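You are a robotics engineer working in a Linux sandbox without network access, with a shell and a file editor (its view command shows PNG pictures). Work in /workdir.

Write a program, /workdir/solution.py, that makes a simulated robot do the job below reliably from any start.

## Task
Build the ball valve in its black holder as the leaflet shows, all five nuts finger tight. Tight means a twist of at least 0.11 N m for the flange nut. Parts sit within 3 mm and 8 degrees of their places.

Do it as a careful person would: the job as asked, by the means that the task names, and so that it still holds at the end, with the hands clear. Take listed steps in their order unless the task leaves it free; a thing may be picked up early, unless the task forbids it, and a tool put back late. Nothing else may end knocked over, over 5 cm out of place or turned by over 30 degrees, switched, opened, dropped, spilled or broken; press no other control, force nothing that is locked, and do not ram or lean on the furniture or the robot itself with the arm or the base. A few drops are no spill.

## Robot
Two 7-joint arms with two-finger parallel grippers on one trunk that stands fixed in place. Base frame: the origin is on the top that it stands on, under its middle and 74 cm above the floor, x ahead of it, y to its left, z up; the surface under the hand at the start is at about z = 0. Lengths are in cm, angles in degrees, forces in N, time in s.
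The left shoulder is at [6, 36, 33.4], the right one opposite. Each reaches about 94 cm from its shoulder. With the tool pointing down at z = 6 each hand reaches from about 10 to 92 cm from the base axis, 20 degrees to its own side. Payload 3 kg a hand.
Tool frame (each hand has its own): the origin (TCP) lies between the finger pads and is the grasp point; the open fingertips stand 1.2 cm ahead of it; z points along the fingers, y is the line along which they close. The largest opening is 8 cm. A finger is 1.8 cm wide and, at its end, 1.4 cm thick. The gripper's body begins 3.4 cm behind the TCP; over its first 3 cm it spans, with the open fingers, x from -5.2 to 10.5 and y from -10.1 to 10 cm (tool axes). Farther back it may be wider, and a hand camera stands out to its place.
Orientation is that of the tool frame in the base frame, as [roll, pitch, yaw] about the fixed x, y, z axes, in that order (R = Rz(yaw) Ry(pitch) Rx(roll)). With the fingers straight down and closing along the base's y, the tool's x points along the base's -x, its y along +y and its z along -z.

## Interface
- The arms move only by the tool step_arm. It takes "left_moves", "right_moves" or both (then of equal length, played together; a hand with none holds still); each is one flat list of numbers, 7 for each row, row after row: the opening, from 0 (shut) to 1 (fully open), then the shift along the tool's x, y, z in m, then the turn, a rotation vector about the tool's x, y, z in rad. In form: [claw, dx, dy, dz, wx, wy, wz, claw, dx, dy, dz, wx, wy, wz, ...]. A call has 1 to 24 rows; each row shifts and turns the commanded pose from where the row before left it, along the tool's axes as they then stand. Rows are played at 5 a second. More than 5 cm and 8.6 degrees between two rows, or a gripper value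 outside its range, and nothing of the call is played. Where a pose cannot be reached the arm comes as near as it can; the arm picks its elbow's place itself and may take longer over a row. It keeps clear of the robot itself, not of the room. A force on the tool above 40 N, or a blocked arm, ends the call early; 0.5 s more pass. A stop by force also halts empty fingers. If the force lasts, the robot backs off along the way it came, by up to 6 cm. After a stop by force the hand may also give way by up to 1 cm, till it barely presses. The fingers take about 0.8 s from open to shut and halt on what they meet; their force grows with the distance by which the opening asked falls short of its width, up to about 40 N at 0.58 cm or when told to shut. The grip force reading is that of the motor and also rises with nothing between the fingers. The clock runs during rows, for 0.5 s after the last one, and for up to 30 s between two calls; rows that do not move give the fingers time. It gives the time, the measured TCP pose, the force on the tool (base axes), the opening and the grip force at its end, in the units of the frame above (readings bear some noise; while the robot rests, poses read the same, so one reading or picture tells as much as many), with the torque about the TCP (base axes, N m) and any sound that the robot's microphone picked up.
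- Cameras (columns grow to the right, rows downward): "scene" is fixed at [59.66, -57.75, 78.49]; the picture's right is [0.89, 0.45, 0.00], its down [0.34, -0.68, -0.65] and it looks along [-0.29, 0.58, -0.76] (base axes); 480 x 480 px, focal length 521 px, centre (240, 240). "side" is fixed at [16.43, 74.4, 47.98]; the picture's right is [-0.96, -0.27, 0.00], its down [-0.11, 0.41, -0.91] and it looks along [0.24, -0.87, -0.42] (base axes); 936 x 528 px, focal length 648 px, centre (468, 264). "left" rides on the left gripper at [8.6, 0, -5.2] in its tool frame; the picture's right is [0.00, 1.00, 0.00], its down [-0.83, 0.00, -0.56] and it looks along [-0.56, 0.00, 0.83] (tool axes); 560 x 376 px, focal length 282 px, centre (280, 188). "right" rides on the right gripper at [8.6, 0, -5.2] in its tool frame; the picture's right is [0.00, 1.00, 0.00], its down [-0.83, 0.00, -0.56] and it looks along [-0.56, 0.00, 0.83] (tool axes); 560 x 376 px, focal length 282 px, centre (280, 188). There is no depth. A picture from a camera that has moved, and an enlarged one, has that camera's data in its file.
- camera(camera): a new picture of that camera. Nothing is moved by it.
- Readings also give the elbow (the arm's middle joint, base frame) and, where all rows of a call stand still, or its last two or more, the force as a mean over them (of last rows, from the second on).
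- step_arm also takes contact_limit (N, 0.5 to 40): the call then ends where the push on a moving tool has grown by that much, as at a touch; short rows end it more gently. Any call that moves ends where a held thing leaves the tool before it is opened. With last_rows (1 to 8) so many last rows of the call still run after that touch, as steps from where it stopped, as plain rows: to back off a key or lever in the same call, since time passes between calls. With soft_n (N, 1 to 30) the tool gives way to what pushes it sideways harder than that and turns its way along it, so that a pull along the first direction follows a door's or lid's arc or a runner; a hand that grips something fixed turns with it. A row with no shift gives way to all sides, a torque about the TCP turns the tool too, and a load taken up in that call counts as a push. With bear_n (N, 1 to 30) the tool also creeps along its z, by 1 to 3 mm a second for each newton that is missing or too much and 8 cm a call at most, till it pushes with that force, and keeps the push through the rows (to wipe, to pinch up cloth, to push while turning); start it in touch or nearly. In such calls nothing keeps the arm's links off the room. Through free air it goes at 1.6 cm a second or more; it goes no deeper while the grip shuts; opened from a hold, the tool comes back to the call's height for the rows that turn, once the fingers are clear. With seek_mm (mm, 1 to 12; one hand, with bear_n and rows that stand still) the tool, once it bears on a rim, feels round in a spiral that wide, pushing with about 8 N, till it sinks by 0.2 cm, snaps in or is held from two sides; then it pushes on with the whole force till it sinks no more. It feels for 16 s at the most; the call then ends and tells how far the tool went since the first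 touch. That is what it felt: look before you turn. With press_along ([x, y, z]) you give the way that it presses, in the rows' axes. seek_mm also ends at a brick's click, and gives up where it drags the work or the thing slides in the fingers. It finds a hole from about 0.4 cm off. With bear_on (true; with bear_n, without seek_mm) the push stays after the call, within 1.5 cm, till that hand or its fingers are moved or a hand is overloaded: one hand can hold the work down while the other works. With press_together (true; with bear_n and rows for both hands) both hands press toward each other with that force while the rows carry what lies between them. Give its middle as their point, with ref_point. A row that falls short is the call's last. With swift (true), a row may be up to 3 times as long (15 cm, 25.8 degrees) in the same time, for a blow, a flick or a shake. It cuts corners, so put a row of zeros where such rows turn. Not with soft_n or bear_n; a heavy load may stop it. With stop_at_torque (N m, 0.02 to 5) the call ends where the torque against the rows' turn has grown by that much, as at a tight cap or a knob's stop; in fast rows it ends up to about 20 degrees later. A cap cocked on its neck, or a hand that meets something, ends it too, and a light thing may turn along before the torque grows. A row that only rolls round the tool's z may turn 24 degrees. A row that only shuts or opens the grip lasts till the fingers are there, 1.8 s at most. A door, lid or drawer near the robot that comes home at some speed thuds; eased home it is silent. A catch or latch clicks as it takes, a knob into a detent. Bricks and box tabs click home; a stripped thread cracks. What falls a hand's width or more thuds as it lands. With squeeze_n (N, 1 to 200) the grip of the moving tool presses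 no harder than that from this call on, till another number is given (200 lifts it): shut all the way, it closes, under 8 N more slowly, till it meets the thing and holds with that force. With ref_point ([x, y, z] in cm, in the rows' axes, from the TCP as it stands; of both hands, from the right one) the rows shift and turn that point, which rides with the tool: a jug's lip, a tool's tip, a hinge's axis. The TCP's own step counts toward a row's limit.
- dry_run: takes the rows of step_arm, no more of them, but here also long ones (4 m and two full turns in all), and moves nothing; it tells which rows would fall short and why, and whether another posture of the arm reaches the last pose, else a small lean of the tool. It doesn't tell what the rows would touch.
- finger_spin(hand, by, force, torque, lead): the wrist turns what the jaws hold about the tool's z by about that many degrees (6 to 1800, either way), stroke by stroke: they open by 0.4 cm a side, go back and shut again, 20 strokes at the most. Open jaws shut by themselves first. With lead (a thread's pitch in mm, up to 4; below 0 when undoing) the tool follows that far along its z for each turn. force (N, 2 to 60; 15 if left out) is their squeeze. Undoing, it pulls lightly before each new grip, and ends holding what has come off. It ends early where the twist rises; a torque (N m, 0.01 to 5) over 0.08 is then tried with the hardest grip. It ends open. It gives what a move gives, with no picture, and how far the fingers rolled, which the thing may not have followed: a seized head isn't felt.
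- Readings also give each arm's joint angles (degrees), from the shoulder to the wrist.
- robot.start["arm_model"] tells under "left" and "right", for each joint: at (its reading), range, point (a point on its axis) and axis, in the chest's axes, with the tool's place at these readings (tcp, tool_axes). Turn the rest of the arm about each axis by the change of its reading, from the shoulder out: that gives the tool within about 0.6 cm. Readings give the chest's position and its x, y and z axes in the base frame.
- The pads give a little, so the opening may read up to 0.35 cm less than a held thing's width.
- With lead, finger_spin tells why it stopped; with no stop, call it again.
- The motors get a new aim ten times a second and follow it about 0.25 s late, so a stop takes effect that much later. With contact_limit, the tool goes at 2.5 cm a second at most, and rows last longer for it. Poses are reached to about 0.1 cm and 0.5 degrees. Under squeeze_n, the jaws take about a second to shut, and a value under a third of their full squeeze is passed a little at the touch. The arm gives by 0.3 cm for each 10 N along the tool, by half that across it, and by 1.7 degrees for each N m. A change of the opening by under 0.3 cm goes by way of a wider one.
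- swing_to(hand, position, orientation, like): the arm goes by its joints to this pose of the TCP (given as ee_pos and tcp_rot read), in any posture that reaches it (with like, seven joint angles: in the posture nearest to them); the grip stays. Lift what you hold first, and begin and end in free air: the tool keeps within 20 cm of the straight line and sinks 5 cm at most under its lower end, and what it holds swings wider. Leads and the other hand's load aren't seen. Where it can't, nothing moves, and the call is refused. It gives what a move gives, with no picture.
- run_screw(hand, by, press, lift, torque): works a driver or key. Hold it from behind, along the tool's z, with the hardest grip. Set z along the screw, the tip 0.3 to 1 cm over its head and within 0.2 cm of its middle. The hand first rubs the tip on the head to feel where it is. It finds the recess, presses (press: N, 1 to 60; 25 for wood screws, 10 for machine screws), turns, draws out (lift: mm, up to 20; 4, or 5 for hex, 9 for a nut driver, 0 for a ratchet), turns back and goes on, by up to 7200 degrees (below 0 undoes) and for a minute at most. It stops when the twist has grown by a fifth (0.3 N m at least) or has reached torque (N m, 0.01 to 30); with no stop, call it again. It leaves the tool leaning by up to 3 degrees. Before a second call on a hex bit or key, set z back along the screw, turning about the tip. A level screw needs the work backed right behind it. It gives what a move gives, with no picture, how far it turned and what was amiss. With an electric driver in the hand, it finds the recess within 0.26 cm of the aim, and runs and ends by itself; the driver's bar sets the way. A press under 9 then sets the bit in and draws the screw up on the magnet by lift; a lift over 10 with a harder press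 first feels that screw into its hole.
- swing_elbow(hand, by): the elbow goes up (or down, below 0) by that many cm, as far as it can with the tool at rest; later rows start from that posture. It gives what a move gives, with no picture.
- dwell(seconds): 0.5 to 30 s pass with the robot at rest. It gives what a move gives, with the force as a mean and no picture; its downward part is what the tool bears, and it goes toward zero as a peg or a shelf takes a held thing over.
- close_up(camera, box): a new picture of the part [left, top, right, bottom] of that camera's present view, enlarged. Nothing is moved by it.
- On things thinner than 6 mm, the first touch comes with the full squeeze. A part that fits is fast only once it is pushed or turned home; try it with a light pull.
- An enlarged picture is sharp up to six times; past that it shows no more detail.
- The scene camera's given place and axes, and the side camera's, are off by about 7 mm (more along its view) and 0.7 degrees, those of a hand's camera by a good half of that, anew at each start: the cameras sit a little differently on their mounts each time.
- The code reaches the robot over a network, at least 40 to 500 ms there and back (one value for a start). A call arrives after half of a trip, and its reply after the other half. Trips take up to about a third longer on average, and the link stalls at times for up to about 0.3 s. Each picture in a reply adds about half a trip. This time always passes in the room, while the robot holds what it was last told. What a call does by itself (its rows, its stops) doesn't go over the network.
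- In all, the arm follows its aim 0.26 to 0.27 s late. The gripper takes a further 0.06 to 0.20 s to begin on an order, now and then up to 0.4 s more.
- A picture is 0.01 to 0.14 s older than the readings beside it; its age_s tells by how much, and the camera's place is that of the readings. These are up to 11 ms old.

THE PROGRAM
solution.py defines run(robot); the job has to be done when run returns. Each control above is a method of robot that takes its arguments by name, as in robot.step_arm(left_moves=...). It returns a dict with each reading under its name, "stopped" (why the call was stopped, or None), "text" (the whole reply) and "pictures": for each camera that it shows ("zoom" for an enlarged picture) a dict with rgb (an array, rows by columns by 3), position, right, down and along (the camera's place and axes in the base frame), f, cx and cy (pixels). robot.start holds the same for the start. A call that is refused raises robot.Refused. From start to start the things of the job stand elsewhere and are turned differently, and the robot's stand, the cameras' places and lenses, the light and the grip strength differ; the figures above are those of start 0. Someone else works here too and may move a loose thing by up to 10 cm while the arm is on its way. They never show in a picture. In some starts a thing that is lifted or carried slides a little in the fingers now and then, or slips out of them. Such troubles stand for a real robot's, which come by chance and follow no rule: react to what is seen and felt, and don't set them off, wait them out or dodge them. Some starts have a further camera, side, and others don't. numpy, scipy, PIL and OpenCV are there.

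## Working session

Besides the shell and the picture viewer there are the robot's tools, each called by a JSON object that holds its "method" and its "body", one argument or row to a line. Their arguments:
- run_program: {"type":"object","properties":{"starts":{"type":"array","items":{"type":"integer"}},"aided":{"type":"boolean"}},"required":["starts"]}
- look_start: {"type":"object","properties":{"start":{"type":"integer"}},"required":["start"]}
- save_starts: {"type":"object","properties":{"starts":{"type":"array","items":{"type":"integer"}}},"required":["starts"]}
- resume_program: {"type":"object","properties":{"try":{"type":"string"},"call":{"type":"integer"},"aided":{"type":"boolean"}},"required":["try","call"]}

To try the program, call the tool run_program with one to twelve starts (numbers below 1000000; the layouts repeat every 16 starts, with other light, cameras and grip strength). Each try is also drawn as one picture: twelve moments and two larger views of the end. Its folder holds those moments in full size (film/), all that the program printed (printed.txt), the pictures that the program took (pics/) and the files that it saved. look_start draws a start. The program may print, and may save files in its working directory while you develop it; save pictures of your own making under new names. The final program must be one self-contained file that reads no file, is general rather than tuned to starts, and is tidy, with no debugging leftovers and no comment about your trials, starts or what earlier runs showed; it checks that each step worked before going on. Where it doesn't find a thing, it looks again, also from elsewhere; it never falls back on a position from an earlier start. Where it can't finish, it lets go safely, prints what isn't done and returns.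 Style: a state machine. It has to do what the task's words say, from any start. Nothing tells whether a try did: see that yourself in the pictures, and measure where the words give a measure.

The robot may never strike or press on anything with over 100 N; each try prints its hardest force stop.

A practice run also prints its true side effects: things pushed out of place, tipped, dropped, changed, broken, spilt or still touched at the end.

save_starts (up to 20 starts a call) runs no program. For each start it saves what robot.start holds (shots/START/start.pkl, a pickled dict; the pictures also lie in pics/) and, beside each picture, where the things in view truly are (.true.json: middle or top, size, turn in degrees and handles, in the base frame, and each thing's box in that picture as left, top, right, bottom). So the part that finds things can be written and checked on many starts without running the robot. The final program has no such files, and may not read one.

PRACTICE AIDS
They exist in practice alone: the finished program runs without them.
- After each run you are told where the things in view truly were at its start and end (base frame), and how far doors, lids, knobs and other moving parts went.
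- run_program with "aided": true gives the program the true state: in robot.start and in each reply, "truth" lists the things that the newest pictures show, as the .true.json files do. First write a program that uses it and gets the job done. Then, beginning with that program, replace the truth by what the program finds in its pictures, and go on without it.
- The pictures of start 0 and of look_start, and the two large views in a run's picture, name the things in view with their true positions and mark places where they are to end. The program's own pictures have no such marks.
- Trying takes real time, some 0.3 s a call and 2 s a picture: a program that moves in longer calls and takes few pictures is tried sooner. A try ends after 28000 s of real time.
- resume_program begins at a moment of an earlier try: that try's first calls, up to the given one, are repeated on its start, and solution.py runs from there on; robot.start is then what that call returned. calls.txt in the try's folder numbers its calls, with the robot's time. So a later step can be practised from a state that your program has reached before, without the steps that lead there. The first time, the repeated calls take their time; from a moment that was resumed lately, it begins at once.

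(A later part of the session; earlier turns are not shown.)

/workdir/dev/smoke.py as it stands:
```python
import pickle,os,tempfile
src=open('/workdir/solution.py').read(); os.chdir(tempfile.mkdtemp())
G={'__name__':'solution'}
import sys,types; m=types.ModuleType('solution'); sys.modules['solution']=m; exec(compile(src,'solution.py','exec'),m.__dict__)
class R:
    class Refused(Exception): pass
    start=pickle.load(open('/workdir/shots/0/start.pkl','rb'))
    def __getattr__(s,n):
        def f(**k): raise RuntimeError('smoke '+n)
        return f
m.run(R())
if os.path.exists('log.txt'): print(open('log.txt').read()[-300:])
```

```bash
cd /workdir && cat src/i_bench.py src/k_nuts.py
```

```text
# ---------------------------------------------------------------- what is known of the bench


class Trouble(Exception):
    """Something did not go as it should."""


@dataclass
class Goals:
    """Poses to which a part may be brought, what each costs, and from how high above them it may be let go."""
    poses: np.ndarray
    costs: np.ndarray
    drop: float


class Bench:
    """Where things stand, and the looking that finds it out."""

    WALL = Shape([block((-150, 150), (47, 60), (0, 200))], 50.0)
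    TABLE = np.array([(x, y, 0) for x in np.arange(-45, 54, 2.5) for y in np.arange(-30, 29, 2.5)])

    def __init__(self, robot, wanted):
        readings = {**robot.start, "lenses": robot.start["pictures"]}
        self.arms = [Arm(robot, name, readings) for name in ("left", "right")]
        self.active = None
        self.holder = self.leaflet = self.room = self.ground = None
        self.calibrated = False
        self.wanted = wanted  # the kind of each part that is still loose
        self.built = {}  # the poses of the parts that are in place, by their shapes
        self.spots = []
        self.blanks = []  # spots that turned out to be nothing
        self.chart()

    def bulky(self):
        bodies = [(TRUNK, np.eye(4))] + [(ARM_FOOT, frame(arm.base)) for arm in self.arms]
        bodies += [(Shape(HAND_BLOCKS + finger_blocks(arm.opening), 5.0), arm.pose) for arm in self.arms if arm.steadying]
        return bodies + ([] if self.leaflet is None else [(LEAFLET_STAND, self.leaflet)])

    def fixed(self):
        return [] if self.holder is None else [(shape, self.holder) for shape in (HOLDER, TRAYS, RACKS, PEGS)]

    def scenery(self):
        return self.bulky() + self.fixed() + ([] if self.holder is None else [(self.WALL, self.holder)])

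    def assembly(self):
        return [(shape, pose) for shape, poses in self.built.items() for pose in poses]

    def chart(self):
        self.room = Terrain(self.scenery() + self.assembly())
        self.ground = Terrain([] if self.holder is None else [(TRAYS, self.holder), (SHOULDERS, self.holder)])
        for arm in self.arms:
            arm.room = self.room

    def terrain(self, without=None):
        """Everything on the table but one spot or one built part's shape."""
        berths = [(TRUNK_BERTH, np.eye(4))] + [(ARM_BERTH, frame(arm.base)) for arm in self.arms]
        return Terrain(self.scenery() + berths + [body for body in self.assembly() if body[0] is not without]
                       + [spot.body for spot in self.spots if spot is not without])

    def blocked(self, view):
        """The view, knowing what may stand in its way."""
        view.blockers += [(RACKS, self.holder), (HOLDER, self.holder)] + self.assembly()
        return view

    def close_view(self, arm, point, size):
        return self.blocked(arm.picture(point, size))

    def other(self, arm):
        return self.arms[1 - self.arms.index(arm)]

    def use(self, arm, *points):
        """Get the other arm out of the way of work at these points."""
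        other = self.other(arm)
        other.park(min(points, key=lambda point: np.linalg.norm(point - other.base)))
        self.active = arm

    def awkwardness(self, arm, point):
        return 0.02 * abs(np.linalg.norm(point - arm.base) - 47) + 0.28 * (arm is not self.active)

    def arms_for(self, point):
        """Both arms, the better placed one first."""
        return sorted(self.arms, key=lambda arm: self.awkwardness(arm, point))

    def look(self, arm, point, size, unlike=(), pitches=(0, 16, 32), height=CRUISE):
        """A view of the point from a high place, from another side than the earlier views, or None."""
        poses = np.array([aimed(pointing(arm.bearing(point) + yaw, pitch), point, height)
                          for yaw in range(-180, 180, 30) for pitch in pitches])
        eyes = (poses @ CAMERA)[:, :3, 3]
        joints, margins = arm.postures(poses)
        usable = (margins > 3) & (self.room.hand_gaps(poses, WIDE_OPEN)[:, 2] > 2)
        costs = np.abs(joints - arm.joints).max(1) + 3 * np.array([not self.room.in_sight(point, eye) for eye in eyes])
        costs += 0.03 * (pitches[-1] - np.tile(pitches, 12)) * (size > 20)
        for view in unlike:
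            costs += 0.12 * np.maximum(42 - np.array([angle_between(eye - point, view.eye - point) for eye in eyes]), 0)
        for k in [k for k in np.argsort(costs) if usable[k]][:4]:
            self.use(arm, point)
            if arm.travel(poses[k], joints[k]):
                return self.masked(arm.picture(point, size) if size < 70 else arm.picture())
        return None

    def masked(self, view):
        for shape, pose in self.bulky():
            view.mask(shape.solids, pose)
        return view

    def find_fixtures(self):
        """Find the holder, the trays and the leaflet, and calibrate both hand cameras on the holder."""
        for point in np.array([[34, 0, 0], [34, 25, 0], [34, -25, 0], [50, 0, 0], [25, 0, 0]], float):
            arm = self.arms_for(point)[0]
            view = self.look(arm, point, 70, pitches=(32,), height=43)
            self.holder = find_holder(view) if view else None
            if self.holder is not None:
                break
        else:
            raise Trouble("the holder is not to be seen")
        self.chart()
        views = []
        for x in (0, -15, 15, 0):
            views += filter(None, [self.look(arm, apply(self.holder, [x, 17, 3]), 70, views, (16, 32), 43)])
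            self.leaflet = find_leaflet(views, self.holder) if views else None
            if self.leaflet is not None:
                break
        else:
            raise Trouble("the leaflet is not to be seen")
        self.chart()
        self.calibrate()

    def calibrate(self):
        middle = apply(self.holder, [0, 0, 4])
        views, offsets = {}, []
        for arm in sorted(self.arms, key=lambda arm: arm is not self.active):
            self.use(arm, middle)
            views[arm] = []
            for yaw, pitch, height, aside in ((0, 30, CRUISE, 17), (0, 30, CRUISE, -17), (-80, 5, CRUISE, 0),
                                              (80, 5, CRUISE, 0), (70, 15, 15, 0), (0, 5, 15, 0), (-70, 15, 15, 0)):
                choices = np.array([aimed(pointing(arm.bearing(middle) + yaw + extra, pitch), middle, height) @ shift(y=aside)
                                    for extra in (0, -20, 20, -40, 40)])
                high = np.array([at_height(pose, CRUISE) for pose in choices])
                joints, margins = arm.postures(np.concatenate([high, choices]))
                usable = (margins.reshape(2, -1).min(0) > 3) & (self.room.hand_gaps(choices, WIDE_OPEN)[:, 2] > 2)
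                for k in np.flatnonzero(usable)[:2]:
                    if arm.travel(high[k], joints[k]) and (height == CRUISE or not arm.move(choices[k])):
                        views[arm].append(arm.picture(middle, 17))
                        offsets.append(views[arm][-1].reported[:3, 3] - (arm.pose @ CAMERA)[:3, 3])
                        break
        offset = np.median(offsets, axis=0)
        for view in itertools.chain(*views.values()):
            view.reported = shift(*-offset) @ view.reported
        mounts, self.holder = calibrate(views, self.holder)
        for arm in self.arms:
            arm.mount, arm.camera_offset = mounts[arm], arm.camera_offset + offset
            if len(views[arm]) < 4 or support(HOLDER_MARKS, self.holder, views[arm], 0.06) < 0.5:
                raise Trouble(f"the {arm.name} camera could not be calibrated")
        self.calibrated = True
        self.chart()

    def sweep(self, points):
        """Views from above that between them show these points of the table."""
        points = points[Terrain(self.bulky() + [(HOLDER, self.holder)]).height(points, 2) < 1]
        views, tries = [], np.zeros(len(points))
        while len(points):
            nearer = np.argmin([np.linalg.norm(points - arm.base, axis=1) for arm in self.arms], axis=0)
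            own = (nearer == self.arms.index(self.active)) ^ (tries == 1)
            arm = self.active = self.active if own.any() else self.other(self.active)
            pool = points[own] if own.any() else points
            near = np.linalg.norm(pool[:, None] - pool, axis=2) < 15
            group = pool[near[np.argmax(near.sum(1))]]
            middle = group[np.argmin(np.linalg.norm(group - group.mean(0), axis=1))]
            view = self.look(arm, middle, 29, height=CRUISE + 4)
            tries[np.linalg.norm(points - middle, axis=1) < 8] += 1
            left = tries < 3
            if view:
                view.mask(HOLDER.solids, self.holder)
                views.append(view)
                left &= ~view.shows(points, 20)
            points, tries = points[left], tries[left]
        return views

    def survey(self, around=None, radius=16):
        """Note what lies on the table, or on the part of it round a point."""
        area = apply(self.holder, self.TABLE) if around is None else around * [1, 1, 0] + grid(radius, 2.5)
        area = area[apply(inverse(self.holder), area)[:, 1] < 30]
        views = self.sweep(area)
        racked = [spot for spot in self.spots if spot.kind is SEAT]
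        for view in views:
            view.mask(LEAFLET_STAND.solids, self.leaflet, 8)
            for shape, pose in [(RACKS, self.holder)] + self.assembly() + [spot.body for spot in racked]:
                view.mask(shape.solids, pose, 2)
        self.spots = [spot for spot in self.spots if spot in racked or np.linalg.norm(area - spot.point, axis=1).min() > 4]
        wanted = [kind for kind in KINDS if self.wanted.count(kind) > len(racked) * (kind is SEAT)]
        self.spots += find_spots(views, area, self.spots + self.blanks, wanted, self.ground)
        pegs = apply(self.holder, PEGS.rims[0])
        for spot in self.spots:
            if not spot.views and np.linalg.norm((pegs - spot.point)[:, :2], axis=1).min() < 1:
                spot.guesses = {kind: (pose, worth - 0.15) for kind, (pose, worth) in spot.guesses.items()}

    def note_racks(self):
        """The racks' places are worth a close look in any case."""
        for kind, (x, y) in zip((SEAT, SEAT, BALL), (*SEAT_RACKS, BALL_CUP)):
            pose = self.holder @ shift(x, y, 0.8 - kind.lowest(UPRIGHT))
            if kind in self.wanted and not any(spot.covers(pose[:3, 3], 1) for spot in self.spots):
                self.spots.append(Spot(pose[:3, 3], {kind: (pose, 0.8)}))

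    def examine(self, spot, kind):
        """Look closely at a spot to learn what lies there, and just how."""
        point, size = spot.guesses[kind][0][:3, 3], 2 * kind.reach + 5
        kinds = [each for each in spot.guesses if each is kind or each in self.wanted and spot.merit(each) > 0.6]
        views = []
        for arm in self.arms_for(point):
            while len(views) < 3 and (view := self.look(arm, point, size, views)):
                views.append(self.blocked(view))
                if len(views) > 1:
                    spot.guesses = {each: locate(each, views, point, 1.5, self.ground, each is kind) for each in kinds}
                    if not 0.6 < spot.merit(kind) < 0.95:
                        break
            if len(views) > 1:
                break
        spot.views = views
        if len(views) < 2 or spot.kind is None or spot.merit(spot.kind) < (0.8 if spot.kind.reach < 4 else 0.74):
            self.spots.remove(spot)
            self.blanks.append(Spot(point, {kind: (frame(point), 0.0)}))
            return False
        found = spot.kind
        spot.guesses = {found: (settled(found, spot.pose, views, self.ground), spot.merit(found))}
        spot.point = spot.pose[:3, 3]
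        self.spots = [other for other in self.spots if other.views or not spot.covers(other.pose[:3, 3], 0.5)]
        return found is kind

    def find(self, kind, passed=()):
        """A part of this kind, freshly examined.  Where one has gone from its spot, it is sought round there."""
        self.blanks = []
        for surveys in range(3):
            if surveys:
                self.note_racks()
                self.survey()
            for _ in range(8):
                spots = [spot for spot in self.spots if spot.promise(kind) > 0.3 and spot not in passed]
                if not spots:
                    break
                spot = max(spots, key=lambda spot: spot.promise(kind))
                sure = spot.kind is kind and spot.merit(kind) > 0.85
                if self.examine(spot, kind):
                    if self.wanted.count(kind) == 1:
                        self.forget(kind, spot)
                    return spot
                if sure and spot not in self.spots:
                    self.survey(spot.point)
        raise Trouble(f"no {kind.name} is to be seen")

    def resting_places(self, kind, arm, terrain):
        """Goals on two open stretches of the table.  Upright is best; a part on its side should point at the arm."""
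        points = apply(self.holder, self.TABLE)
        under = terrain.height(points[:, None] + grid(min(kind.reach, 7.5) + 2.5, 0.7), 2)
        crowding = (terrain.height(points[:, None] + grid(22, 3)) > 5).mean(1)
        costs = 8 * crowding + [self.awkwardness(arm, point) for point in points]
        costs += 0.1 * np.maximum(np.linalg.norm(points - arm.base, axis=1) - 60, 0)
        costs += 100 * ((np.ptp(under, axis=1) > 0.1) | (under.max(1) > 1))
        rests = [rest for rest in kind.rests if tilt_of(rest) < 1 or 85 < tilt_of(rest) < 105]
        if kind in (NUT, PACKING_RING, BUSH):  # these drop upright from a slant
            rests += spun([turn(Y, tilt) @ turn(Z, 30) for tilt in (18, 30)], 20)
        poses, worths = [], []
        for _ in range(2):
            k = np.argmin(costs)
            for rest in rests:
                poses.append(shift(*points[k, :2], under[k].max() - kind.lowest(rest)) @ rest)
                astray = angle_between(rest[:3, 2], arm.base - points[k]) / 90
                worths.append(tilt_of(rest) / 50 + (1 + astray) * (tilt_of(rest) > 60))
            costs += 50 * (np.linalg.norm(points - points[k], axis=1) < 15)
        poses = (np.array(poses)[:, None] @ np.array(kind.twins)).reshape(-1, 4, 4)
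        return Goals(poses, np.repeat(worths, len(kind.twins)), 0.3 if kind in (BALL, SEAT) else 0.7)

    def forget(self, kind, but):
        """No other spot can be of this kind."""
        for spot in self.spots:
            if spot is not but:
                spot.guesses.pop(kind, None)
        self.spots = [spot for spot in self.spots if spot.guesses]


def aimed(attitude, point, height):
    """The tool pose of this attitude and height whose camera looks at the point."""
    camera = attitude @ CAMERA
    away = (height + camera[2, 3] - point[2]) / camera[2, 2]
    return frame(point + away * camera[:3, 2] - camera[:3, 3]) @ attitude


# ---------------------------------------------------------------- turning nuts

THREAD_PITCH = 0.125
SNUG = 0.1  # the twist, in N m, that ends the quick strokes
TIGHT = 0.17  # the twist that a nut is left with
TIGHT_ENOUGH = 0.12  # what has to do where the fingers keep slipping on the hexagon
PLAY = 7.0  # degrees that the hand rolls on a nut that does not turn till it bears the twist


class Spanner:
    """A hand that stands round a nut and turns it.  Rolls count clockwise as seen from above."""

    def __init__(self, bench, reach, nut):
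        self.bench, self.arm, self.reach, self.nut = bench, reach.arm, reach, nut
        self.needed = TIGHT
        self.given = 0.0  # degrees that the nut has turned under the hardest grip

    @property
    def height(self):
        """Of the nut above its place."""
        return max(self.nut[2, 3] - self.reach.part[2, 3], 0.0)

    def tool(self, roll):
        axis = self.reach.part[:3, 3]
        return shift(z=self.height) @ frame(axis) @ turn(Z, -roll) @ frame(-axis) @ self.reach.tool

    def fasten(self):
        """Run the nut down, tighten it till it has borne the twist twice running, and draw back."""
        self.arm.sink_to(self.tool(-STROKE / 2))
        tries, borne = 3 * (self.height < 0.3), 0  # slow strokes to come, and those that met the twist
        for _ in range(45):
            self.measure()
            if not tries:
                tries = 3 if self.spin(STROKE, 1.1, stop_at_torque=SNUG) else int(self.height < 0.3)
            elif not self.tighten():
                tries, borne = tries - 1, 0
            elif self.height > 0.45:  # jammed on the way down
                self.spin(-STROKE, 0)
                tries = 0
            elif (borne := borne + 1) == 2:
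                self.measure()
                self.arm.move(shift(z=HOVER) @ self.arm.aim)
                return
        raise Trouble("it does not get tight")

    def spin(self, stroke, claw, **options):
        """One turn in quick strokes; says whether they were stopped."""
        arm, rows = self.arm, []
        if angle_of(inverse(arm.pose) @ self.tool(-stroke / 2)) > 3 or distance(arm.pose, self.tool(0)) > 0.04:
            arm.home_in(self.tool(-stroke / 2))
        for opening, degrees, sink in ((claw, stroke, THREAD_PITCH * stroke / 360), (self.reach.opening, -stroke, 0)) * 6:
            arm.claw = opening
            rows += arm.pause() + arm.rolls(degrees, sink)
        stopped = arm.play(rows, **options)
        if stopped:
            arm.set_opening(self.reach.opening)
        return bool(stopped)

    def tighten(self):
        """One slow stroke with the hardest grip, set square on the flats.  Says whether the nut bore the twist."""
        arm = self.arm
        square = yaw_of(self.tool(0) @ inverse(self.reach.grip.tool)) - yaw_of(self.nut)
        arm.home_in(self.tool(wrap(square + 4, 60) - 6))
        start, arm.claw = arm.pose, 0
        stopped = arm.play(arm.pause(2) + arm.rolls(2.5, 0) * 8, stop_at_torque=self.needed) or ""
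        rolled, opening = angle_of(inverse(start) @ arm.pose), arm.opening
        arm.set_opening(self.reach.opening)
        if "torque" not in stopped and opening > self.reach.grip.width + 0.04:  # the corners have forced the fingers apart
            self.needed = max(self.needed - 0.015, TIGHT_ENOUGH)
        else:
            self.given += max(rolled - PLAY, 0)
        return "torque" in stopped and opening > 1

    def measure(self):
        """Follow the nut's height and the turn of its hexagon; the stem may hide it at some rolls."""
        poses = [shift(z=self.height) @ self.reach.part @ turn(Z, yaw) for yaw in range(0, 60, 10)]
        for roll in (None, -STROKE / 2, STROKE / 2, 0):
            if roll is not None:
                self.arm.home_in(self.tool(roll))
            view = self.bench.close_view(self.arm, self.nut[:3, 3], 4.2).without(NUT.shape)
            offsets = grid(0 if roll is None else 0.16, 0.08, np.arange(-0.25, 0.16, 0.04))
            found = search(NUT.shape, poses, [view], offsets, 0.05)[:2]
            nut, worth = best_fit(NUT, [pose for _, pose in found], [view], (0.03, 0.03, 0.1, 0.5, 0.5, 8))
            if worth > 0.8:
                self.nut = nut
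                return
        raise Trouble("it is no longer to be seen")
```

```bash
cd /workdir && cat src/h_arm.py src/g_terrain.py src/c_parts.py
```

```text
# ---------------------------------------------------------------- the arms

CRUISE = 33.0  # the height from which a hand may swing freely over the leaflet
WIDE_OPEN = 8.0
DOWN = turn(Y, 180)
FOLDED, ERECT = (-45, 0, 100, 0, 125, 0), (0, 0, 55, 0, 125, 0)  # joints two to seven


def pointing(yaw, pitch=0.0):
    """Fingers down, the camera looking toward yaw; a positive pitch steepens its view."""
    return turn(Z, yaw) @ turn(Y, pitch) @ DOWN


def at_height(pose, z):
    return shift(z=z - pose[2, 3]) @ pose


class Arm:
    """One arm with its gripper and camera.  Both arms share the readings."""

    def __init__(self, robot, name, readings):
        self.robot, self.name, self.readings = robot, name, readings
        chest = frame(readings["chest position"], np.transpose(readings["chest axes"]))
        self.chain = Chain(readings["arm_model"][name], chest)
        self.base = self.chain.points[0] * [1, 1, 0]
        self.mount = np.eye(4)
        self.camera_offset = np.zeros(3)
        self.aim = self.pose
        self.claw = WIDE_OPEN
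        self.parked = None
        self.room = None
        self.steadying = False

    @property
    def pose(self):
        rotation = Rotation.from_euler("xyz", self.readings[f"{self.name}_tcp_rot"], degrees=True)
        return frame(self.readings[f"{self.name}_ee_pos"], rotation.as_matrix())

    @property
    def joints(self):
        return np.radians(self.readings[f"{self.name}_joint angles"])

    @property
    def opening(self):
        return self.readings[f"{self.name}_opening"]

    def bearing(self, point):
        return np.degrees(np.arctan2(*(point - self.base)[1::-1]))

    def postures(self, poses):
        """A roomy elbow-up posture for each pose, and its degrees to the nearest joint limit (-1: out of reach)."""
        elbows = np.repeat([0.0, 40.0, -40.0], len(poses))
        goals = np.tile(poses, (3, 1, 1))
        joints, reached = self.chain.solve(goals, self.chain.seeds(goals, elbows), 30, 0.1)
        margins = np.where(reached, self.chain.margin(joints), -1).reshape(3, -1)
        best = np.argmax(np.minimum(margins, 8) - [[0], [0.5], [0.5]], axis=0)
        each = np.arange(len(poses))
        return joints.reshape(3, -1, 7)[best, each], margins[best, each]

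    def rolls(self, degrees, sink):
        """Quick rows that roll the tool about its own axis and shift it along that."""
        count = int(np.ceil(abs(degrees) / 23.5))
        return [[self.claw / WIDE_OPEN, 0, 0, sink / 100 / count, 0, 0, np.radians(degrees) / count]] * count

    def rows(self, poses, step, turn_step=8.0):
        rows, last = [], self.aim
        for pose in poses:
            count = int(np.ceil(max(distance(last, pose) / step, angle_of(inverse(last) @ pose) / turn_step, 1e-3)))
            path = [between(last, pose, k / count) for k in range(count + 1)]
            for a, b in zip(path, path[1:]):
                change = inverse(a) @ b
                rows.append([self.claw / WIDE_OPEN, *(change[:3, 3] / 100), *rotvec(change)])
            last = pose
        return rows

    def play(self, rows, **options):
        """Play rows and return why they were stopped, if they were."""
        stopped = None
        for first in range(0, len(rows), 24):
            batch = np.array(rows[first:first + 24], float)
            reply = self.robot.step_arm(**{f"{self.name}_moves": batch.ravel().tolist()}, **options)
            self.readings.update(reply)
            self.parked, stopped = None, reply["stopped"]
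            for row in batch:
                self.aim = self.aim @ frame(100 * row[1:4], Rotation.from_rotvec(row[4:]).as_matrix())
            astray = distance(self.aim, self.pose) > 0.8 or angle_of(inverse(self.aim) @ self.pose) > 5
            if stopped or astray or "out of reach" in reply["text"]:
                self.aim = self.pose
                return stopped or "out of reach"
        return stopped

    def move(self, *poses, step=4.0, turn_step=8.0, **options):
        return self.play(self.rows(poses, step, turn_step), **options)

    def home_in(self, *poses, **options):
        """A move whose first stretch makes up for how far the tool now stands from its aim."""
        lag = self.aim @ inverse(self.pose)
        return self.move(*[lag @ pose for pose in poses], **options)

    def sink_to(self, pose):
        """Come straight down to the pose, ever more gently, unless something is in the way."""
        return self.move(shift(z=1.6) @ pose, step=1.5) or self.move(shift(z=0.45) @ pose, step=0.25, contact_limit=4) \
            or self.home_in(pose, step=0.15, contact_limit=4)

    def feel_in(self):
        """Bear down lightly and feel round till what is held sinks in."""
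        self.play(self.pause(2), bear_n=6, seek_mm=3, press_along=(-self.aim[2, :3]).tolist())
        self.aim = self.pose

    def can_move(self, *poses):
        rows = np.array(self.rows(poses, 1e3, 1e3))
        return "fall short" not in self.robot.dry_run(**{f"{self.name}_moves": rows.ravel().tolist()})["text"]

    def pause(self, count=1):
        """Rows that stand still, so that the fingers can move."""
        return [[self.claw / WIDE_OPEN, 0, 0, 0, 0, 0, 0]] * count

    def set_opening(self, opening):
        self.claw = min(opening, WIDE_OPEN)
        return self.play(self.pause(2))

    def rise(self, height=CRUISE):
        if self.aim[2, 3] < height - 1 and self.move(at_height(self.aim, height)):
            self.move(at_height(self.aim, height))

    def swing(self, pose, joints):
        """Go by the joints, if that way is clear of the room, and say whether it got there."""
        way = self.chain.forward(np.linspace(self.joints, joints, 16)[2:])[0]
        if self.room.hand_gaps(way, WIDE_OPEN)[:, 2].min() < 0:
            return False
        angles = Rotation.from_matrix(pose[:3, :3]).as_euler("xyz", degrees=True)
        try:
            reply = self.robot.swing_to(hand=self.name, position=pose[:3, 3].tolist(), orientation=angles.tolist(),
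                                        like=np.degrees(joints).tolist())
        except self.robot.Refused:
            return False
        self.readings.update(reply)
        arrived = not reply["stopped"] and distance(pose, self.pose) < 0.6
        self.aim, self.parked = pose if arrived else self.pose, None
        return arrived

    def stand(self, posture, heading):
        joints = np.radians([np.clip(heading, -155, 155) * self.chain.axes[0, 2], *posture])
        return self.swing(self.chain.forward(joints[None])[0][0], joints)

    def travel(self, pose, joints):
        """Rise and swing to a high pose, if need be by way of the folded posture."""
        self.rise()
        if self.swing(pose, joints):
            return True
        if not all(self.stand(FOLDED, self.bearing(at[:3, 3])) for at in (self.aim, pose)):
            return False
        return self.swing(pose, joints)

    def get_above(self, tool, joints):
        """Travel to a high pose from which the tool can sink straight to this pose, and say whether it can."""
        for height in (CRUISE, CRUISE - 6, CRUISE - 12):
            high = at_height(tool, max(height, tool[2, 3] + 6))
            (posture,), (reached,) = self.chain.solve(high[None], joints[None])
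            if reached and self.chain.margin(posture) > 2:
                return self.travel(high, posture) and self.can_move(tool)
        return False

    def park(self, away_from):
        """Fold up; if the other arm is to work close by, turn away from there as well."""
        side = np.sign(self.base[1])
        near = np.linalg.norm((away_from - self.base)[:2]) < 38
        wanted = side * (np.clip(side * self.bearing(2 * self.base - away_from) % 360, 90, 150) if near else 15)
        if self.steadying or self.parked is not None and (not near or abs(wanted - self.parked) < 15):
            return
        if self.parked is None:
            self.rise()
            self.stand(FOLDED, self.bearing(self.aim[:3, 3]))
        if self.stand(FOLDED, wanted):
            if near:
                self.stand(ERECT, wanted)
            self.parked = wanted

    def picture(self, point=None, size=None):
        """A view from the hand's camera, enlarged round the point so that it is size cm high."""
        if point is None:
            reply = self.robot.camera(camera=self.name)
        else:
            lens = self.readings["lenses"][self.name]
            local = apply(inverse(self.pose @ CAMERA @ self.mount), point)
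            whole = np.array(lens["rgb"].shape[1::-1])
            box = whole * np.clip(size * lens["f"] / local[2] / whole[1], 1 / 6, 1)
            corner = np.clip(local[:2] / local[2] * lens["f"] + whole / 2 - box / 2, 0, whole - box)
            reply = self.robot.close_up(camera=self.name, box=np.r_[corner, corner + box].round().astype(int).tolist())
        picture, = reply["pictures"].values()
        view = View({**picture, "position": picture["position"] - self.camera_offset}, self.mount)
        view.blockers.append((Shape(finger_blocks(self.opening), 5.0), self.pose))
        return view


# ---------------------------------------------------------------- keeping clear


def block_points(slab, spacing):
    """Points on a block's front face and along its edges, or all round a cylinder."""
    if slab.outline.radius:
        heights = np.linspace(slab.low, slab.high, 4)
        return np.array([[*xy, z] for xy in slab.outline.sample(spacing)[0] for z in heights])
    low, high = slab.hull().min(0), slab.hull().max(0)
    points = np.array(list(itertools.product(*(np.linspace(a, b, int(np.ceil((b - a) / spacing)) + 1)
                                               for a, b in zip(low, high)))))
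    faces = (np.isclose(points, low) | np.isclose(points, high)).sum(1)
    return points[(faces >= 2) | np.isclose(points[:, 2], high[2])]


FINGER_POINTS = np.vstack([block_points(slab, spacing) for slab, spacing in zip(finger_blocks(0.002), (0.3, 0.5, 0.6) * 2)])
BODY_POINTS = np.vstack([block_points(slab, spacing)
                         for slab, spacing in zip(HAND_BLOCKS, (0.6, 1.0, 0.8, 0.8, 0.8, 2.0, 2.5))])


def finger_points(opening):
    return FINGER_POINTS + np.outer(np.sign(FINGER_POINTS[:, 1]) * opening / 2, Y)


class Terrain:
    """Height maps of everything on the table, each grown sideways by one of the margins."""

    MARGINS = (0.1, 0.3, 0.8)
    CORNER, CELLS, CELL = np.array([-30.0, -105.0]), (1350, 2100), 0.1

    def __init__(self, bodies):
        self.maps = np.zeros((len(self.MARGINS), *self.CELLS), np.float32)
        hulls = [apply(pose, slab.hull()) for shape, pose in bodies for slab in shape.solids]
        for hull in sorted(hulls, key=lambda points: points[:, 2].max()):
            cells = (hull[:, :2] - self.CORNER)[:, ::-1] / self.CELL - 0.5
            polygon = cv2.convexHull(np.round(cells * 16).astype(np.int32))
            for heights, margin in zip(self.maps, self.MARGINS):
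                cv2.fillConvexPoly(heights, polygon, hull[:, 2].max(), shift=4)
                cv2.polylines(heights, [polygon], True, hull[:, 2].max(), round(2 * margin / self.CELL) - 1, shift=4)

    def height(self, points, level=0):
        cells = ((np.asarray(points)[..., :2] - self.CORNER) / self.CELL).astype(np.int32)
        return self.maps[level, np.clip(cells[..., 0], 0, self.CELLS[0] - 1), np.clip(cells[..., 1], 0, self.CELLS[1] - 1)]

    def gaps(self, poses, points):
        """For each pose and margin, how far the lowest of the points stays above what is under it."""
        placed = points @ poses[:, :3, :3].transpose(0, 2, 1) + poses[:, None, :3, 3]
        return np.stack([(placed[..., 2] - self.height(placed, level)).min(1) for level in range(len(self.MARGINS))], axis=1)

    def hand_gaps(self, poses, *openings):
        fingers = np.vstack([finger_points(opening) for opening in openings])
        return np.minimum(self.gaps(poses, fingers), self.gaps(poses, BODY_POINTS) - 0.15)

    def in_sight(self, point, eye):
        ray = point + np.outer(np.arange(3.0, np.linalg.norm(eye - point), 0.5), unit(eye - point))
        return bool((ray[:, 2] > self.height(ray, 2)).all())


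# ---------------------------------------------------------------- the holder, its trays and the leaflet
# The holder's frame: x along the pipe, y toward the leaflet, z = 0 on the table.

CORNERS = ((1, 1), (-1, -1), (1, -1), (-1, 1))
STUDS = [(3.5 * a, 1.9 * b) for a, b in CORNERS]
FLANGE = rectangle(9, 5.6, 0.95)
ON_SIDE = turn(Y, 90)


def holder_shape(outlines):
    """The holder with the housing; without outlines, only its round marks count as edges."""
    top = "t" if outlines else ""
    cavity = (rectangle(4.75, 4.2),)
    return Shape([
        Slab(rectangle(15.8, 9.8), 0, 1.3, edges=top),
        Slab(rectangle(5.8, 5.2), 1.3, 5.6, cavity, ""),
        Slab(FLANGE, 5.55, 6.25, cavity, top + "h" * outlines),
        Slab(hexagon(3.2), 2.4, 5.9, edges="", pose=shift(z=4) @ ON_SIDE),
        Slab(hexagon(3.2), -5.9, -2.4, edges="", pose=shift(z=4) @ ON_SIDE),
        Slab(circle(1.38), 1.3, 2.1, edges="t"),
        *[Slab(circle(0.97, 6.8 * a, 3.8 * b), 1.3, 1.35, edges="t") for a, b in CORNERS],
        *[Slab(circle(0.8, *stud), 6.3, 8.55, edges="s") for stud in STUDS],
        *[Slab(circle(0.6, *stud), 8.5, 8.72, edges="t") for stud in STUDS],
    ], 0.3 if outlines else 0.12)


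HOLDER, HOLDER_MARKS = holder_shape(True), holder_shape(False)


def fittings(*entries):
    return Shape([Slab(outline, 0.8, top) for outline, top in entries], 1.0)


SEAT_RACKS, BALL_CUP = ((-16.5, -6.5), (-23, -6.5)), (-31, -6.5)
TRAYS = Shape([Slab(rectangle(26, 23, x=x), 0, 0.8) for x in (-25.5, 25.5)], 1.0)
RACKS = fittings((rectangle(4.2, 4.6, 0.3, *BALL_CUP), 4.6), *[(rectangle(1.7, 4.9, 0.3, *at), 2.1) for at in SEAT_RACKS])
SHOULDERS = fittings(*[(circle(2.7, -16.5, y), 1.6) for y in (1, 7.5)])  # the levels at which washers lie on their pegs
PEGS = fittings(*[(rectangle(0.6, 4, 0, x, 4), 1.7) for x in (-29.6, -24.4)],
                (circle(1.5, -16.5, 1), 1.6), (circle(1.15, -16.5, 1), 2.15),
                (circle(1.2, -16.5, 7.5), 1.6), (circle(0.7, -16.5, 7.5), 2.05),
                *[(circle(0.7, 15.9 + 4.8 * k, 1.5), 1.25) for k in range(5)],
                *[(circle(1.1, x, -6), 1.2) for x in (29, 34.5)],
                *[(rectangle(0.6, 1.6, 0, x, 7.75), 1.6) for x in (19, 28.5)],
                *[(circle(0.7, x + 12.2 * a, 10.7 * b), 0.85) for x in (-25.5, 25.5) for a, b in CORNERS])

# The leaflet's frame lies in the middle of its lower edge.
LEAFLET = Shape([Slab(rectangle(42, 30, y=15), -0.3, 0, edges="t", pose=turn(X, 60))], 1.0)
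LEAFLET_STAND = Shape([Slab(rectangle(42, 19.5 - y, y=(19.5 + y) / 2), 0, min(1.9 * y + 1.9, 27), edges="")
                       for y in range(14)], 2.0)

# ---------------------------------------------------------------- the robot's own bodies


def block(x, y, z):
    return Slab(rectangle(x[1] - x[0], y[1] - y[0], 0, np.mean(x), np.mean(y)), *z, edges="")


def finger_blocks(opening):
    return [block((-half, half), sorted((side * opening / 2, side * (opening / 2 + thickness))), z)
            for side in (1, -1)
            for half, thickness, z in ((0.9, 1.2, (-0.6, 1.2)), (1.0, 2.0, (-2.2, -0.6)), (1.1, 2.6, (-3.6, -2.2)))]


HAND_BLOCKS = [
    block((-2.1, 2.1), (-10.1, 10.1), (-6, -3.5)), block((-3.2, 3.2), (-10.1, 10.1), (-11, -6)),
    block((-5.2, -2.8), (-1.6, 1.6), (-8, -4.5)),
    block((2, 8), (-0.8, 0.8), (-9.5, -6.6)), block((7.5, 10.8), (-1.4, 1.4), (-8.2, -4.9)),
    Slab(circle(9.6), -16, -11, edges=""), Slab(circle(15), -30, -15, edges=""),
]
CAMERA = frame((8.63, 0, -5.15), np.array([[0, 1, 0], [-0.8267, 0, -0.5627], [-0.5627, 0, 0.8267]]).T)
TRUNK = Shape([Slab(circle(10), 0, 8), block((-8, 6.5), (-4, 4), (7, 10)), Slab(circle(5), 0, 60)], 2.0)
ARM_FOOT = Shape([Slab(rectangle(24, 19, 7, x=-4), 0, 6), Slab(circle(14), 0, 45)], 2.0)
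TRUNK_BERTH, ARM_BERTH = (Shape([Slab(circle(width), 0, 45)], 2.0) for width in (7.2, 20.4))  # the robot keeps out of these

# ---------------------------------------------------------------- the loose parts


@dataclass(eq=False)
class Kind:
    """One sort of part.  Its frame stands upright, with the origin where the part is best recognised."""
    name: str
    colour: str
    shape: Shape
    twins: list  # turns that leave the part looking the same
    rests: list  # attitudes in which it may be found
    clarity: float  # the share of its edges that a picture usually bears out
    grain: float = 0.07  # how finely its edges are searched for
    focus: tuple = (0, 0, 0)  # the point that has to be put in place most exactly

    @property
    def reach(self):
        return float(np.linalg.norm(self.shape.hull, axis=1).max())

    def lowest(self, pose):
        return float(apply(pose, self.shape.hull)[:, 2].min())


def spun(attitudes, step, period=360):
    return [turn(Z, yaw) @ attitude for attitude in attitudes for yaw in np.arange(0, period, step)]


def ring(name, colour, diameter, bore, height, clarity):
    shape = Shape([Slab(circle(diameter), -height / 2, height / 2, (circle(bore),), "tbh" + "s" * (height > 0.5))], 0.1)
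    return Kind(name, colour, shape, spun([UPRIGHT, FLIPPED], 15),
                [UPRIGHT] + spun([turn(Y, 20), turn(Y, 40)], 30) + spun([ON_SIDE] * (height > 0.5), 20, 180), clarity)


UPRIGHT, FLIPPED = np.eye(4), turn(X, 180)
STUD_HOLES = [circle(0.93, *stud) for stud in STUDS]

SEAT = Kind("seat", "white",
            Shape([Slab(rectangle(3.8, 3.8, 0.58), -0.31, 0.31, (circle(2.25),), pose=ON_SIDE)]),
            spun([turn(X, roll) for roll in (0, 90, 180, 270)], 180),
            spun([UPRIGHT], 10, 180) + spun([ON_SIDE], 10, 90), 0.68, 0.1)
BALL = Kind("ball", "steel",
            BallShape([Slab(circle(0.93), -2.39, -1.8, edges="bs"), Slab(circle(1.75), 1.4, 1.83, edges="t"),
                       Slab(circle(1.19), 1.83, 6.54, edges="ts"), Slab(rectangle(0.81, 0.81), 6.54, 7.46, edges="ts"),
                       Slab(circle(0.77), 7.46, 9.15, edges="ts")], 1.81, 1.97),
            spun([UPRIGHT], 180),
            spun([UPRIGHT], 15, 180) + spun([turn(Y, 99) @ turn(Z, roll) for roll in (0, 90)], 7.5), 0.63, 0.14)
THRUST_WASHER = ring("thrust washer", "black", 2.2, 1.3, 0.27, 0.78)
GASKET = Kind("gasket", "green",
              Shape([Slab(FLANGE, -0.1, 0.1, (rectangle(4.5, 3.92), *STUD_HOLES), "th")], 0.2),
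              spun([UPRIGHT, FLIPPED], 180), spun([UPRIGHT, turn(Y, 11), turn(Y, -11)], 7.5, 180), 0.8, 0.15)
BONNET = Kind("bonnet", "brass",
              Shape([Slab(FLANGE, -0.75, 0, STUD_HOLES), Slab(circle(2.8), 0, 2.25, (circle(2.06),), "tsh")], 0.2),
              spun([UPRIGHT], 180), spun([UPRIGHT], 7.5, 180), 0.66, 0.15)
NUT = Kind("nut", "steel",
           Shape([Slab(circle(1.66), -0.6, -0.5, (circle(0.87),), "tbh"),
                  Slab(hexagon(1.3), -0.5, 0.55, (circle(0.87),), "tsh")], 0.1),
           spun([UPRIGHT], 60),
           spun([UPRIGHT, FLIPPED], 15, 60) + spun([turn(Y, 101) @ turn(Z, 30)], 15)
           + spun([turn(Y, 38) @ turn(Z, roll) for roll in (0, 30)], 30), 0.63)
PACKING_RING = ring("packing ring", "white", 2.0, 1.27, 0.74, 0.85)
BUSH = Kind("gland bush", "brass",
            Shape([Slab(circle(1.88), -0.65, -0.15, edges="bs"), Slab(circle(2.73), -0.15, 0.62, (circle(1.25),))], 0.1),
            spun([UPRIGHT], 15), [UPRIGHT, FLIPPED] + spun([turn(Y, 20), turn(Y, 40), ON_SIDE], 30), 0.83)
HUB = -7.32
LEVER = Kind("lever", "red",
             Shape([Slab(rectangle(7.72, 1.93, 0.25), -0.26, 0.26, edges="tb"),
                    Slab(rectangle(3.2, 1.58, x=-5), -0.18, 0.18, edges="t"),
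                    Slab(circle(2.56, HUB), -0.49, 0.49, (rectangle(0.86, 0.86, x=HUB),))], 0.15),
             [UPRIGHT, FLIPPED], spun([UPRIGHT, turn(X, 28), turn(X, -28)], 7.5), 0.7, 0.15, (HUB, 0, 0))
STEEL_WASHER = ring("steel washer", "steel", 2.15, 0.95, 0.2, 0.85)
KINDS = (SEAT, BALL, THRUST_WASHER, GASKET, BONNET, NUT, PACKING_RING, BUSH, LEVER, STEEL_WASHER)
```

```bash
cd /workdir && cat dev/plan4.py && cat dev/e4.py && cat dev/hooks.py && cat dev/mk.sh dev/lg.sh
```

```text
exec(open('/workdir/dev/plan2.py').read().split("if __name__")[0])
C=pickle.load(open('dev/cal012.pkl','rb'))
KK={'seat':SEAT,'ball':BALL,'thrust':THRUST_WASHER,'gasket':GASKET,'bonnet':BONNET,'nut':NUT,'ring':PACKING_RING,'bush':BUSH,'lever':LEVER,'steel':STEEL_WASHER}
def real(s):
    j=setup(s); b=j.bench; M,H=C[s]; tr=pickle.load(open(f'runs/012_start{s}/truth.pkl','rb'))
    for k,t in enumerate(tr):
        F=sorted(glob.glob(f'runs/012_start{s}/part_*_{k}_?.pkl'))
        if len(F)<2 or not t['tilt']: continue
        V=[load(f) for f in F]
        for v in V: v.pose=v.reported@M[v.raw['hand']]; v.blockers=[(RACKS,H)]
        K=KK[F[0].split('_')[-3]]; sp=min([x for x in b.spots if x.kind is K],key=lambda x:np.linalg.norm(x.point-t['centre']))
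        p=sp.point if not(K is BALL and t['tilt']>50) else np.array(t['centre'])+[-3.4,0,0]
        sp.guesses={K:locate(K,V,p,1.,b.ground)}; sp.point=sp.pose[:3,3]
    return j
def walk(j,s):
    b=j.bench; out=[]; t0=time.time(); b.calibrated=True
    while j.todo:
        K=j.kind; sp=[x for x in b.spots if x.kind is K]
        if K is LEVER: O=squaring_options(b,j.ball); out.append('square %d %s'%(len(O),O and '%.1f lift %.2f'%(O[0].cost,O[0].lift)))
        if sp:
            j.spot=sp=sp[0]; chain=[]
            for it in range(4):
                t1=time.time(); P=[]
                for n,(P,onward) in enumerate(j.ways_to_pick()):
                    if P: break
                if not P: chain.append('NONE %s'%apply(inverse(b.holder),sp.point).round()); break
                p=P[0]
                if n or it or tilt_of(sp.pose)>2 or p.cost>2.5: chain.append('t%d w%d %d/%.1f%s l%d bite%.1f %.0fs'%(tilt_of(sp.pose),n,len(P),p.cost,p.arm.name[0],angle_between(p.tool[:3,2],-Z),p.grip.bite(p.held),time.time()-t1))
                if onward==j.carry: break
                T=b.terrain(sp); O=reachable(p.arm,cheapest(place_options(p.grip,p.held,b.resting_places(K,p.arm,T),T),150),6)
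                if not O: chain.append('NOPLACE'); break
                Q=O[0].part; chain.append('>t%d drop%.1f at%s'%(tilt_of(Q),O[0].lift,apply(inverse(b.holder),Q[:3,3])[:2].round()))
                if 5<tilt_of(Q)<40: Q=align(Q[:3,2],Z)@frame(rotation=Q[:3,:3]); Q=shift(*O[0].part[:2,3],K.lowest(O[0].part)-K.lowest(Q))@Q
                sp.guesses={K:(Q,1.)}; sp.point=Q[:3,3]
            if chain: out.append(K.name[:4]+' '+' '.join(chain))
            b.spots.remove(sp)
        j.placed=j.goal(0)
        if K is NUT and j.step.on_stem:
            O=steadying_options(b,b.holder@lever_place(0,3.5)); out.append('steady '+str([(o.arm.name[0],int(round(angle_between(o.tool[:3,2],-Z))*np.sign(o.tool[2,0])),int(o.arm.chain.margin(o.joints)),round(o.grip.width,1)) for o in O[:2]]))
        if K is NUT:
            O=spin_options(b,shift(z=.8)@j.placed,j.placed)
            if not O or O[0].cost>1.5: out.append('spin %d %s'%(len(O),O and round(O[0].cost,1)))
        j.tick_off()
    print(s,'%.0fs'%(time.time()-t0),' | '.join(out))
if __name__=='__main__':
    for s in [int(a) for a in sys.argv[1:]]: walk(real(s) if s in C else setup(s),s)
# ---- job hooks
import io, os
NAMES={'valve seat':'seat','valve ball':'ball','bonnet gasket':'gasket','valve bonnet':'bonnet','flange nut':'nut','valve lever':'lever'}
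def idmap(robot):
    D={'robot':robot}
    for i,K in enumerate(KINDS):
        D['k%d'%i]=K; D['s%d'%i]=K.shape
    for i,S in enumerate(STEPS): D['step%d'%i]=S
    for n in 'HOLDER HOLDER_MARKS RACKS SHOULDERS PEGS TRAYS LEAFLET_STAND'.split(): D[n]=globals()[n]
    return D
def save_ck(job,state,robot):
    R={id(v):k for k,v in idmap(robot).items()}
    class P(pickle.Pickler):
        def persistent_id(s,o):
            if id(o) in R: return R[id(o)]
            if isinstance(o,Terrain): return 'none'
            if isinstance(o,type) and o.__name__ in globals() and globals()[o.__name__] is o: return 'cls:'+o.__name__
        def reducer_override(s,o):
            if type(o).__name__ in globals() and globals()[type(o).__name__] is type(o) and hasattr(o,'__dict__'):
                d=dict(o.__dict__)
                if isinstance(o,View): d['_gradients']={}; d['_responses']={}
                return object.__new__,(type(o),),d
            return NotImplemented
    rd=job.bench.arms[0].readings; rd.pop('pictures',None)
    with open('ck%04d_%s.pkl'%(DEV['calls'],state),'wb') as f: P(f).dump((job,state,DEV['calls'],DEV['n']))
def load_ck(path,robot):
    D=idmap(robot)
    class U(pickle.Unpickler):
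        def persistent_load(s,k): return None if k=='none' else globals()[k[4:]] if k.startswith('cls:') else D[k]
    job,state,DEV['calls'],DEV['n']=U(open(path,'rb')).load()
    job.bench.chart()
    return job,state
def hf(job,T):
    L=inverse(job.bench.holder)@T; return '%s yaw %.1f tilt %.1f'%(L[:3,3].round(2),yaw_of(L),tilt_of(L))
def truths(job,names=None,near=None,r=8):
    out=[]
    for t in DEV.get('now') or []:
        n=NAMES.get(t['name'],t['name']); c=np.array(t['centre'])
        if (names is None or n in names) and np.linalg.norm((c-near)[:2])<r and 'housing' not in n and 'leaflet' not in n:
            out.append('%s %s y%d t%d'%(n[:6],apply(inverse(job.bench.holder),c).round(1),wrap(t['yaw']-yaw_of(job.bench.holder)),t['tilt']))
    return '; '.join(out)
def wrap_method(cls,name,after):
    f=getattr(cls,name)
    def g(self,*a,**k):
        pre=dict(self.__dict__); r=f(self,*a,**k); after(self,r,pre,*a,**k); return r
    g.__name__=name; setattr(cls,name,g)
JOB=[None]
def _held(j,r,pre):
    d=inverse(pre['held'])@j.held; fo=j.kind.focus
    log('  held v%d'%DEV['n'],'same' if not r else 'MOVED %s rot %s'%((apply(j.held,fo)-apply(pre['held'],fo)).round(2),np.degrees(rotvec(j.held@inverse(pre['held']))).round(1)),apply(j.held,fo).round(2),'open %.2f |'%j.arm.opening,*[apply(inverse(j.arm.pose),t['centre']).round(1) for t in DEV.get('now') or [] if NAMES.get(t['name'],t['name'])==j.kind.name and np.linalg.norm(t['centre']-j.arm.pose[:3,3])<7])
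wrap_method(Job,'measure_held',_held)
wrap_method(Job,'measure_stem',lambda j,r,pre,V: BALL.shape in j.bench.built and log('  stem',[v.id for v in V],'top',apply(inverse(j.bench.holder)@j.ball,[0,0,9.15]).round(2),'yaw %.1f'%j.stem_yaw(),'|',truths(j,['ball'],j.ball[:3,3])))
wrap_method(Job,'seek_placed',lambda j,r,pre,V: log('  placed',[v.id for v in V],hf(j,r[0]),'h %.2f merit %.2f'%(j.height(r[0]),r[1]),'|',truths(j,[j.kind.name],r[0][:3,3],5 if j.kind is LEVER else 1.8)))
wrap_method(Spanner,'measure',lambda p,r,pre: log('  nut v%d'%DEV['n'],hf(JOB[0],p.nut),'h %.2f'%p.height,'|',truths(JOB[0],['nut'],p.nut[:3,3],1.5),truths(JOB[0],['ball','lever'],p.nut[:3,3],6) if p.nut[2,3]>11 else ''))
wrap_method(Spanner,'spin',lambda p,r,pre,*a,**k: log('  spin',a,r))
_tighten=Spanner.tighten
def tighten(p):
    DEV['tq']=[]; r=_tighten(p); log('  tighten',r,'need %.3f given %.0f'%(p.needed,p.given),*DEV.pop('tq')); return r
Spanner.tighten=tighten
_play=Arm.play
def play(a,rows,**o):
    y=yaw_of(a.pose); r=_play(a,rows,**o)
    if 'tq' in DEV and 'stop_at_torque' in o: DEV['tq'].append('rolled %.1f open %.2f G %.0f F %s'%(wrap(y-yaw_of(a.pose)),a.opening,a.readings[a.name+'_grasp_force'],a.readings[a.name+'_contact_force']))
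    return r
Arm.play=play
wrap_method(Job,'measure_lever',lambda j,r,pre: log('  lever v%d yaw %.1f'%(DEV['n'],r),hf(j,j.bench.built[LEVER.shape][0]),'|',truths(j,['ball','lever'],j.ball[:3,3],6)))
wrap_method(Job,'approach',lambda j,r,pre,O,*p: log('  approach',len(O),None if r is None else '#%d %s cost %.1f lean %.0f yaw %.0f lift %.2f w %.2f'%([o is r for o in O].index(True),r.arm.name,r.cost,angle_between(r.tool[:3,2],-Z),yaw_of(r.tool@DOWN),r.lift,r.grip.width)))
wrap_method(Job,'close_on',lambda j,r,pre,reach,part: log('  gripped %.2f'%j.arm.opening,'refit',(part[:3,3]-reach.part[:3,3]).round(2),'err',(inverse(shift(z=reach.lift)@part@inverse(reach.part)@reach.tool)@j.arm.pose)[:3,3].round(2),'F',j.arm.readings[j.arm.name+'_contact_force']))
def _isin(j,r,pre):
    P=j.arm.pose@j.held; h=j.height(P)
    log('  in' if r else '  NOT IN','h %.2f'%h,'off',(apply(P,j.kind.focus)-apply(j.goal(h),j.kind.focus))[:2].round(2),'F',j.arm.readings[j.arm.name+'_contact_force'],'T',j.arm.readings[j.arm.name+'_wrist_torque'])
wrap_method(Job,'is_in',_isin)
wrap_method(Bench,'examine',lambda b,r,pre,spot,kind: log('  examine',kind.name,r,[v.id for v in spot.views],hf(JOB[0],spot.pose),{k.name[:6]:round(g[1],2) for k,g in spot.guesses.items()},'|',truths(JOB[0],None,spot.pose[:3,3],2.6 if kind is LEVER else 1.5)))
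wrap_method(Bench,'survey',lambda b,r,pre,*a: log('  survey',a,' '.join('%s%.2f(%.0f,%.0f)'%(s.kind.name[:4],s.merit(s.kind),*apply(inverse(b.holder),s.point)[:2]) for s in b.spots if s.kind)))
import builtins,sys,resource
def print(*a,**k):
    e=sys.exc_info()[1]
    log('  PRINT',*a)
    if e is not None and not isinstance(e,Trouble): log(traceback.format_exc())
    builtins.print(*a,**k)
cv2.setNumThreads(1)
MAXSET=6; MAXREAL=4800
def STOP(job,state): return job.setbacks>=MAXSET or time.time()-DEV['t0']>MAXREAL
def run(robot):
    spy=Spy(robot); state='orient'
    try:
        if 'arm_model' in robot.start and not os.path.exists('/workdir/dev/resume_%s'%robot.start.get('time')): job=Job(spy)
        else:
            job,state=load_ck(open('/workdir/dev/resume.txt').read().strip(),spy)
            job.bench.arms[0].readings.update({k:v for k,v in robot.start.items() if k!='pictures'})
        JOB[0]=job; state=getattr(job,state)
        while state:
            log(state.__name__.upper(),job.kind.name if job.todo else '','cpu %.0f real %.0f rss %d'%(time.process_time(),time.time()-DEV['t0'],resource.getrusage(0).ru_maxrss/1024))
            if state.__name__ not in ('tick_off','recover'): save_ck(job,state.__name__,spy)
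            if STOP and STOP(job,state): break
            state=job.advance(state)
        print('left:',len(job.todo),'sim %.0f cpu %.0f'%(DEV['time'],time.process_time()))
    except Exception: log(traceback.format_exc()); builtins.print('CRASH see log')
# ---- development hooks
import pickle, time, traceback
np.set_printoptions(precision=2,suppress=True,linewidth=200)
LOG=open('log.txt','w')
DEV=dict(calls=0,time=0.,truth={},n=0,t0=time.time())
import builtins
def log(*a): builtins.print('[%d %.0fs]'%(DEV['calls'],DEV['time']),*a,file=LOG,flush=True)
class Spy:
    def __init__(s,robot): s._r=robot; s.start=robot.start; s.Refused=robot.Refused
    def __getattr__(s,name):
        f=getattr(s._r,name)
        def call(**kw):
            DEV['calls']+=1
            try: r=f(**kw)
            except s.Refused as e:
                DEV['calls']-=1; log('REFUSED',name,kw.get('hand'),np.round(kw.get('position',0),1),str(e)[:200]); raise
            DEV['time']=r.get('time',DEV['time']); DEV['last']=r
            for t in r.get('truth') or []: DEV['truth'][(t['name'],tuple(t['centre']))]=t
            if r.get('truth'): DEV['now']=r['truth']
            if name not in('camera','close_up'):
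                ex=[l for l in r['text'].split('\n') if l and not l.startswith(('time','left_','right_','chest','stops so')) and 'allow a turn' not in l and 'every row is in reach' not in l]
                if ex: log('   !',name,['touch' if 'changed by as much' in e or 'torque grew' in e else e[:260] for e in ex])
            return r
        return call
_picture=Arm.picture
def picture(self,point=None,size=None):
    v=_picture(self,point,size); DEV['n']+=1; v.id=DEV['n']; v.hand=self.name
    pickle.dump(dict(rgb=v.rgb,f=v.f,centre=v.centre,reported=v.reported,pose=v.pose,tool=self.pose,opening=self.opening,hand=self.name,truth=DEV['last'].get('truth'),point=point,size=size,call=DEV['calls'],tag=DEV.get('tag')),open('v%03d.pkl'%v.id,'wb'))
    return v
Arm.picture=picture
cd /workdir; cat src/*.py dev/hooks.py $1 > solution.py
python3 dev/smoke.py | tail -${N:-4}
#!/bin/sh
# condensed log: lg.sh RUN [from] [to]
grep -v "step_arm \['touch'\]" /workdir/runs/$1/log.txt | sed -n "${2:-1},${3:-\$}p" | sed 's/stopped in row \([0-9]*\) ([a-z]* hand):/row\1/; s/array(//g; s/  */ /g; s/\[ /[/g; s/ \]/]/g' | cut -c1-${W:-210}
```

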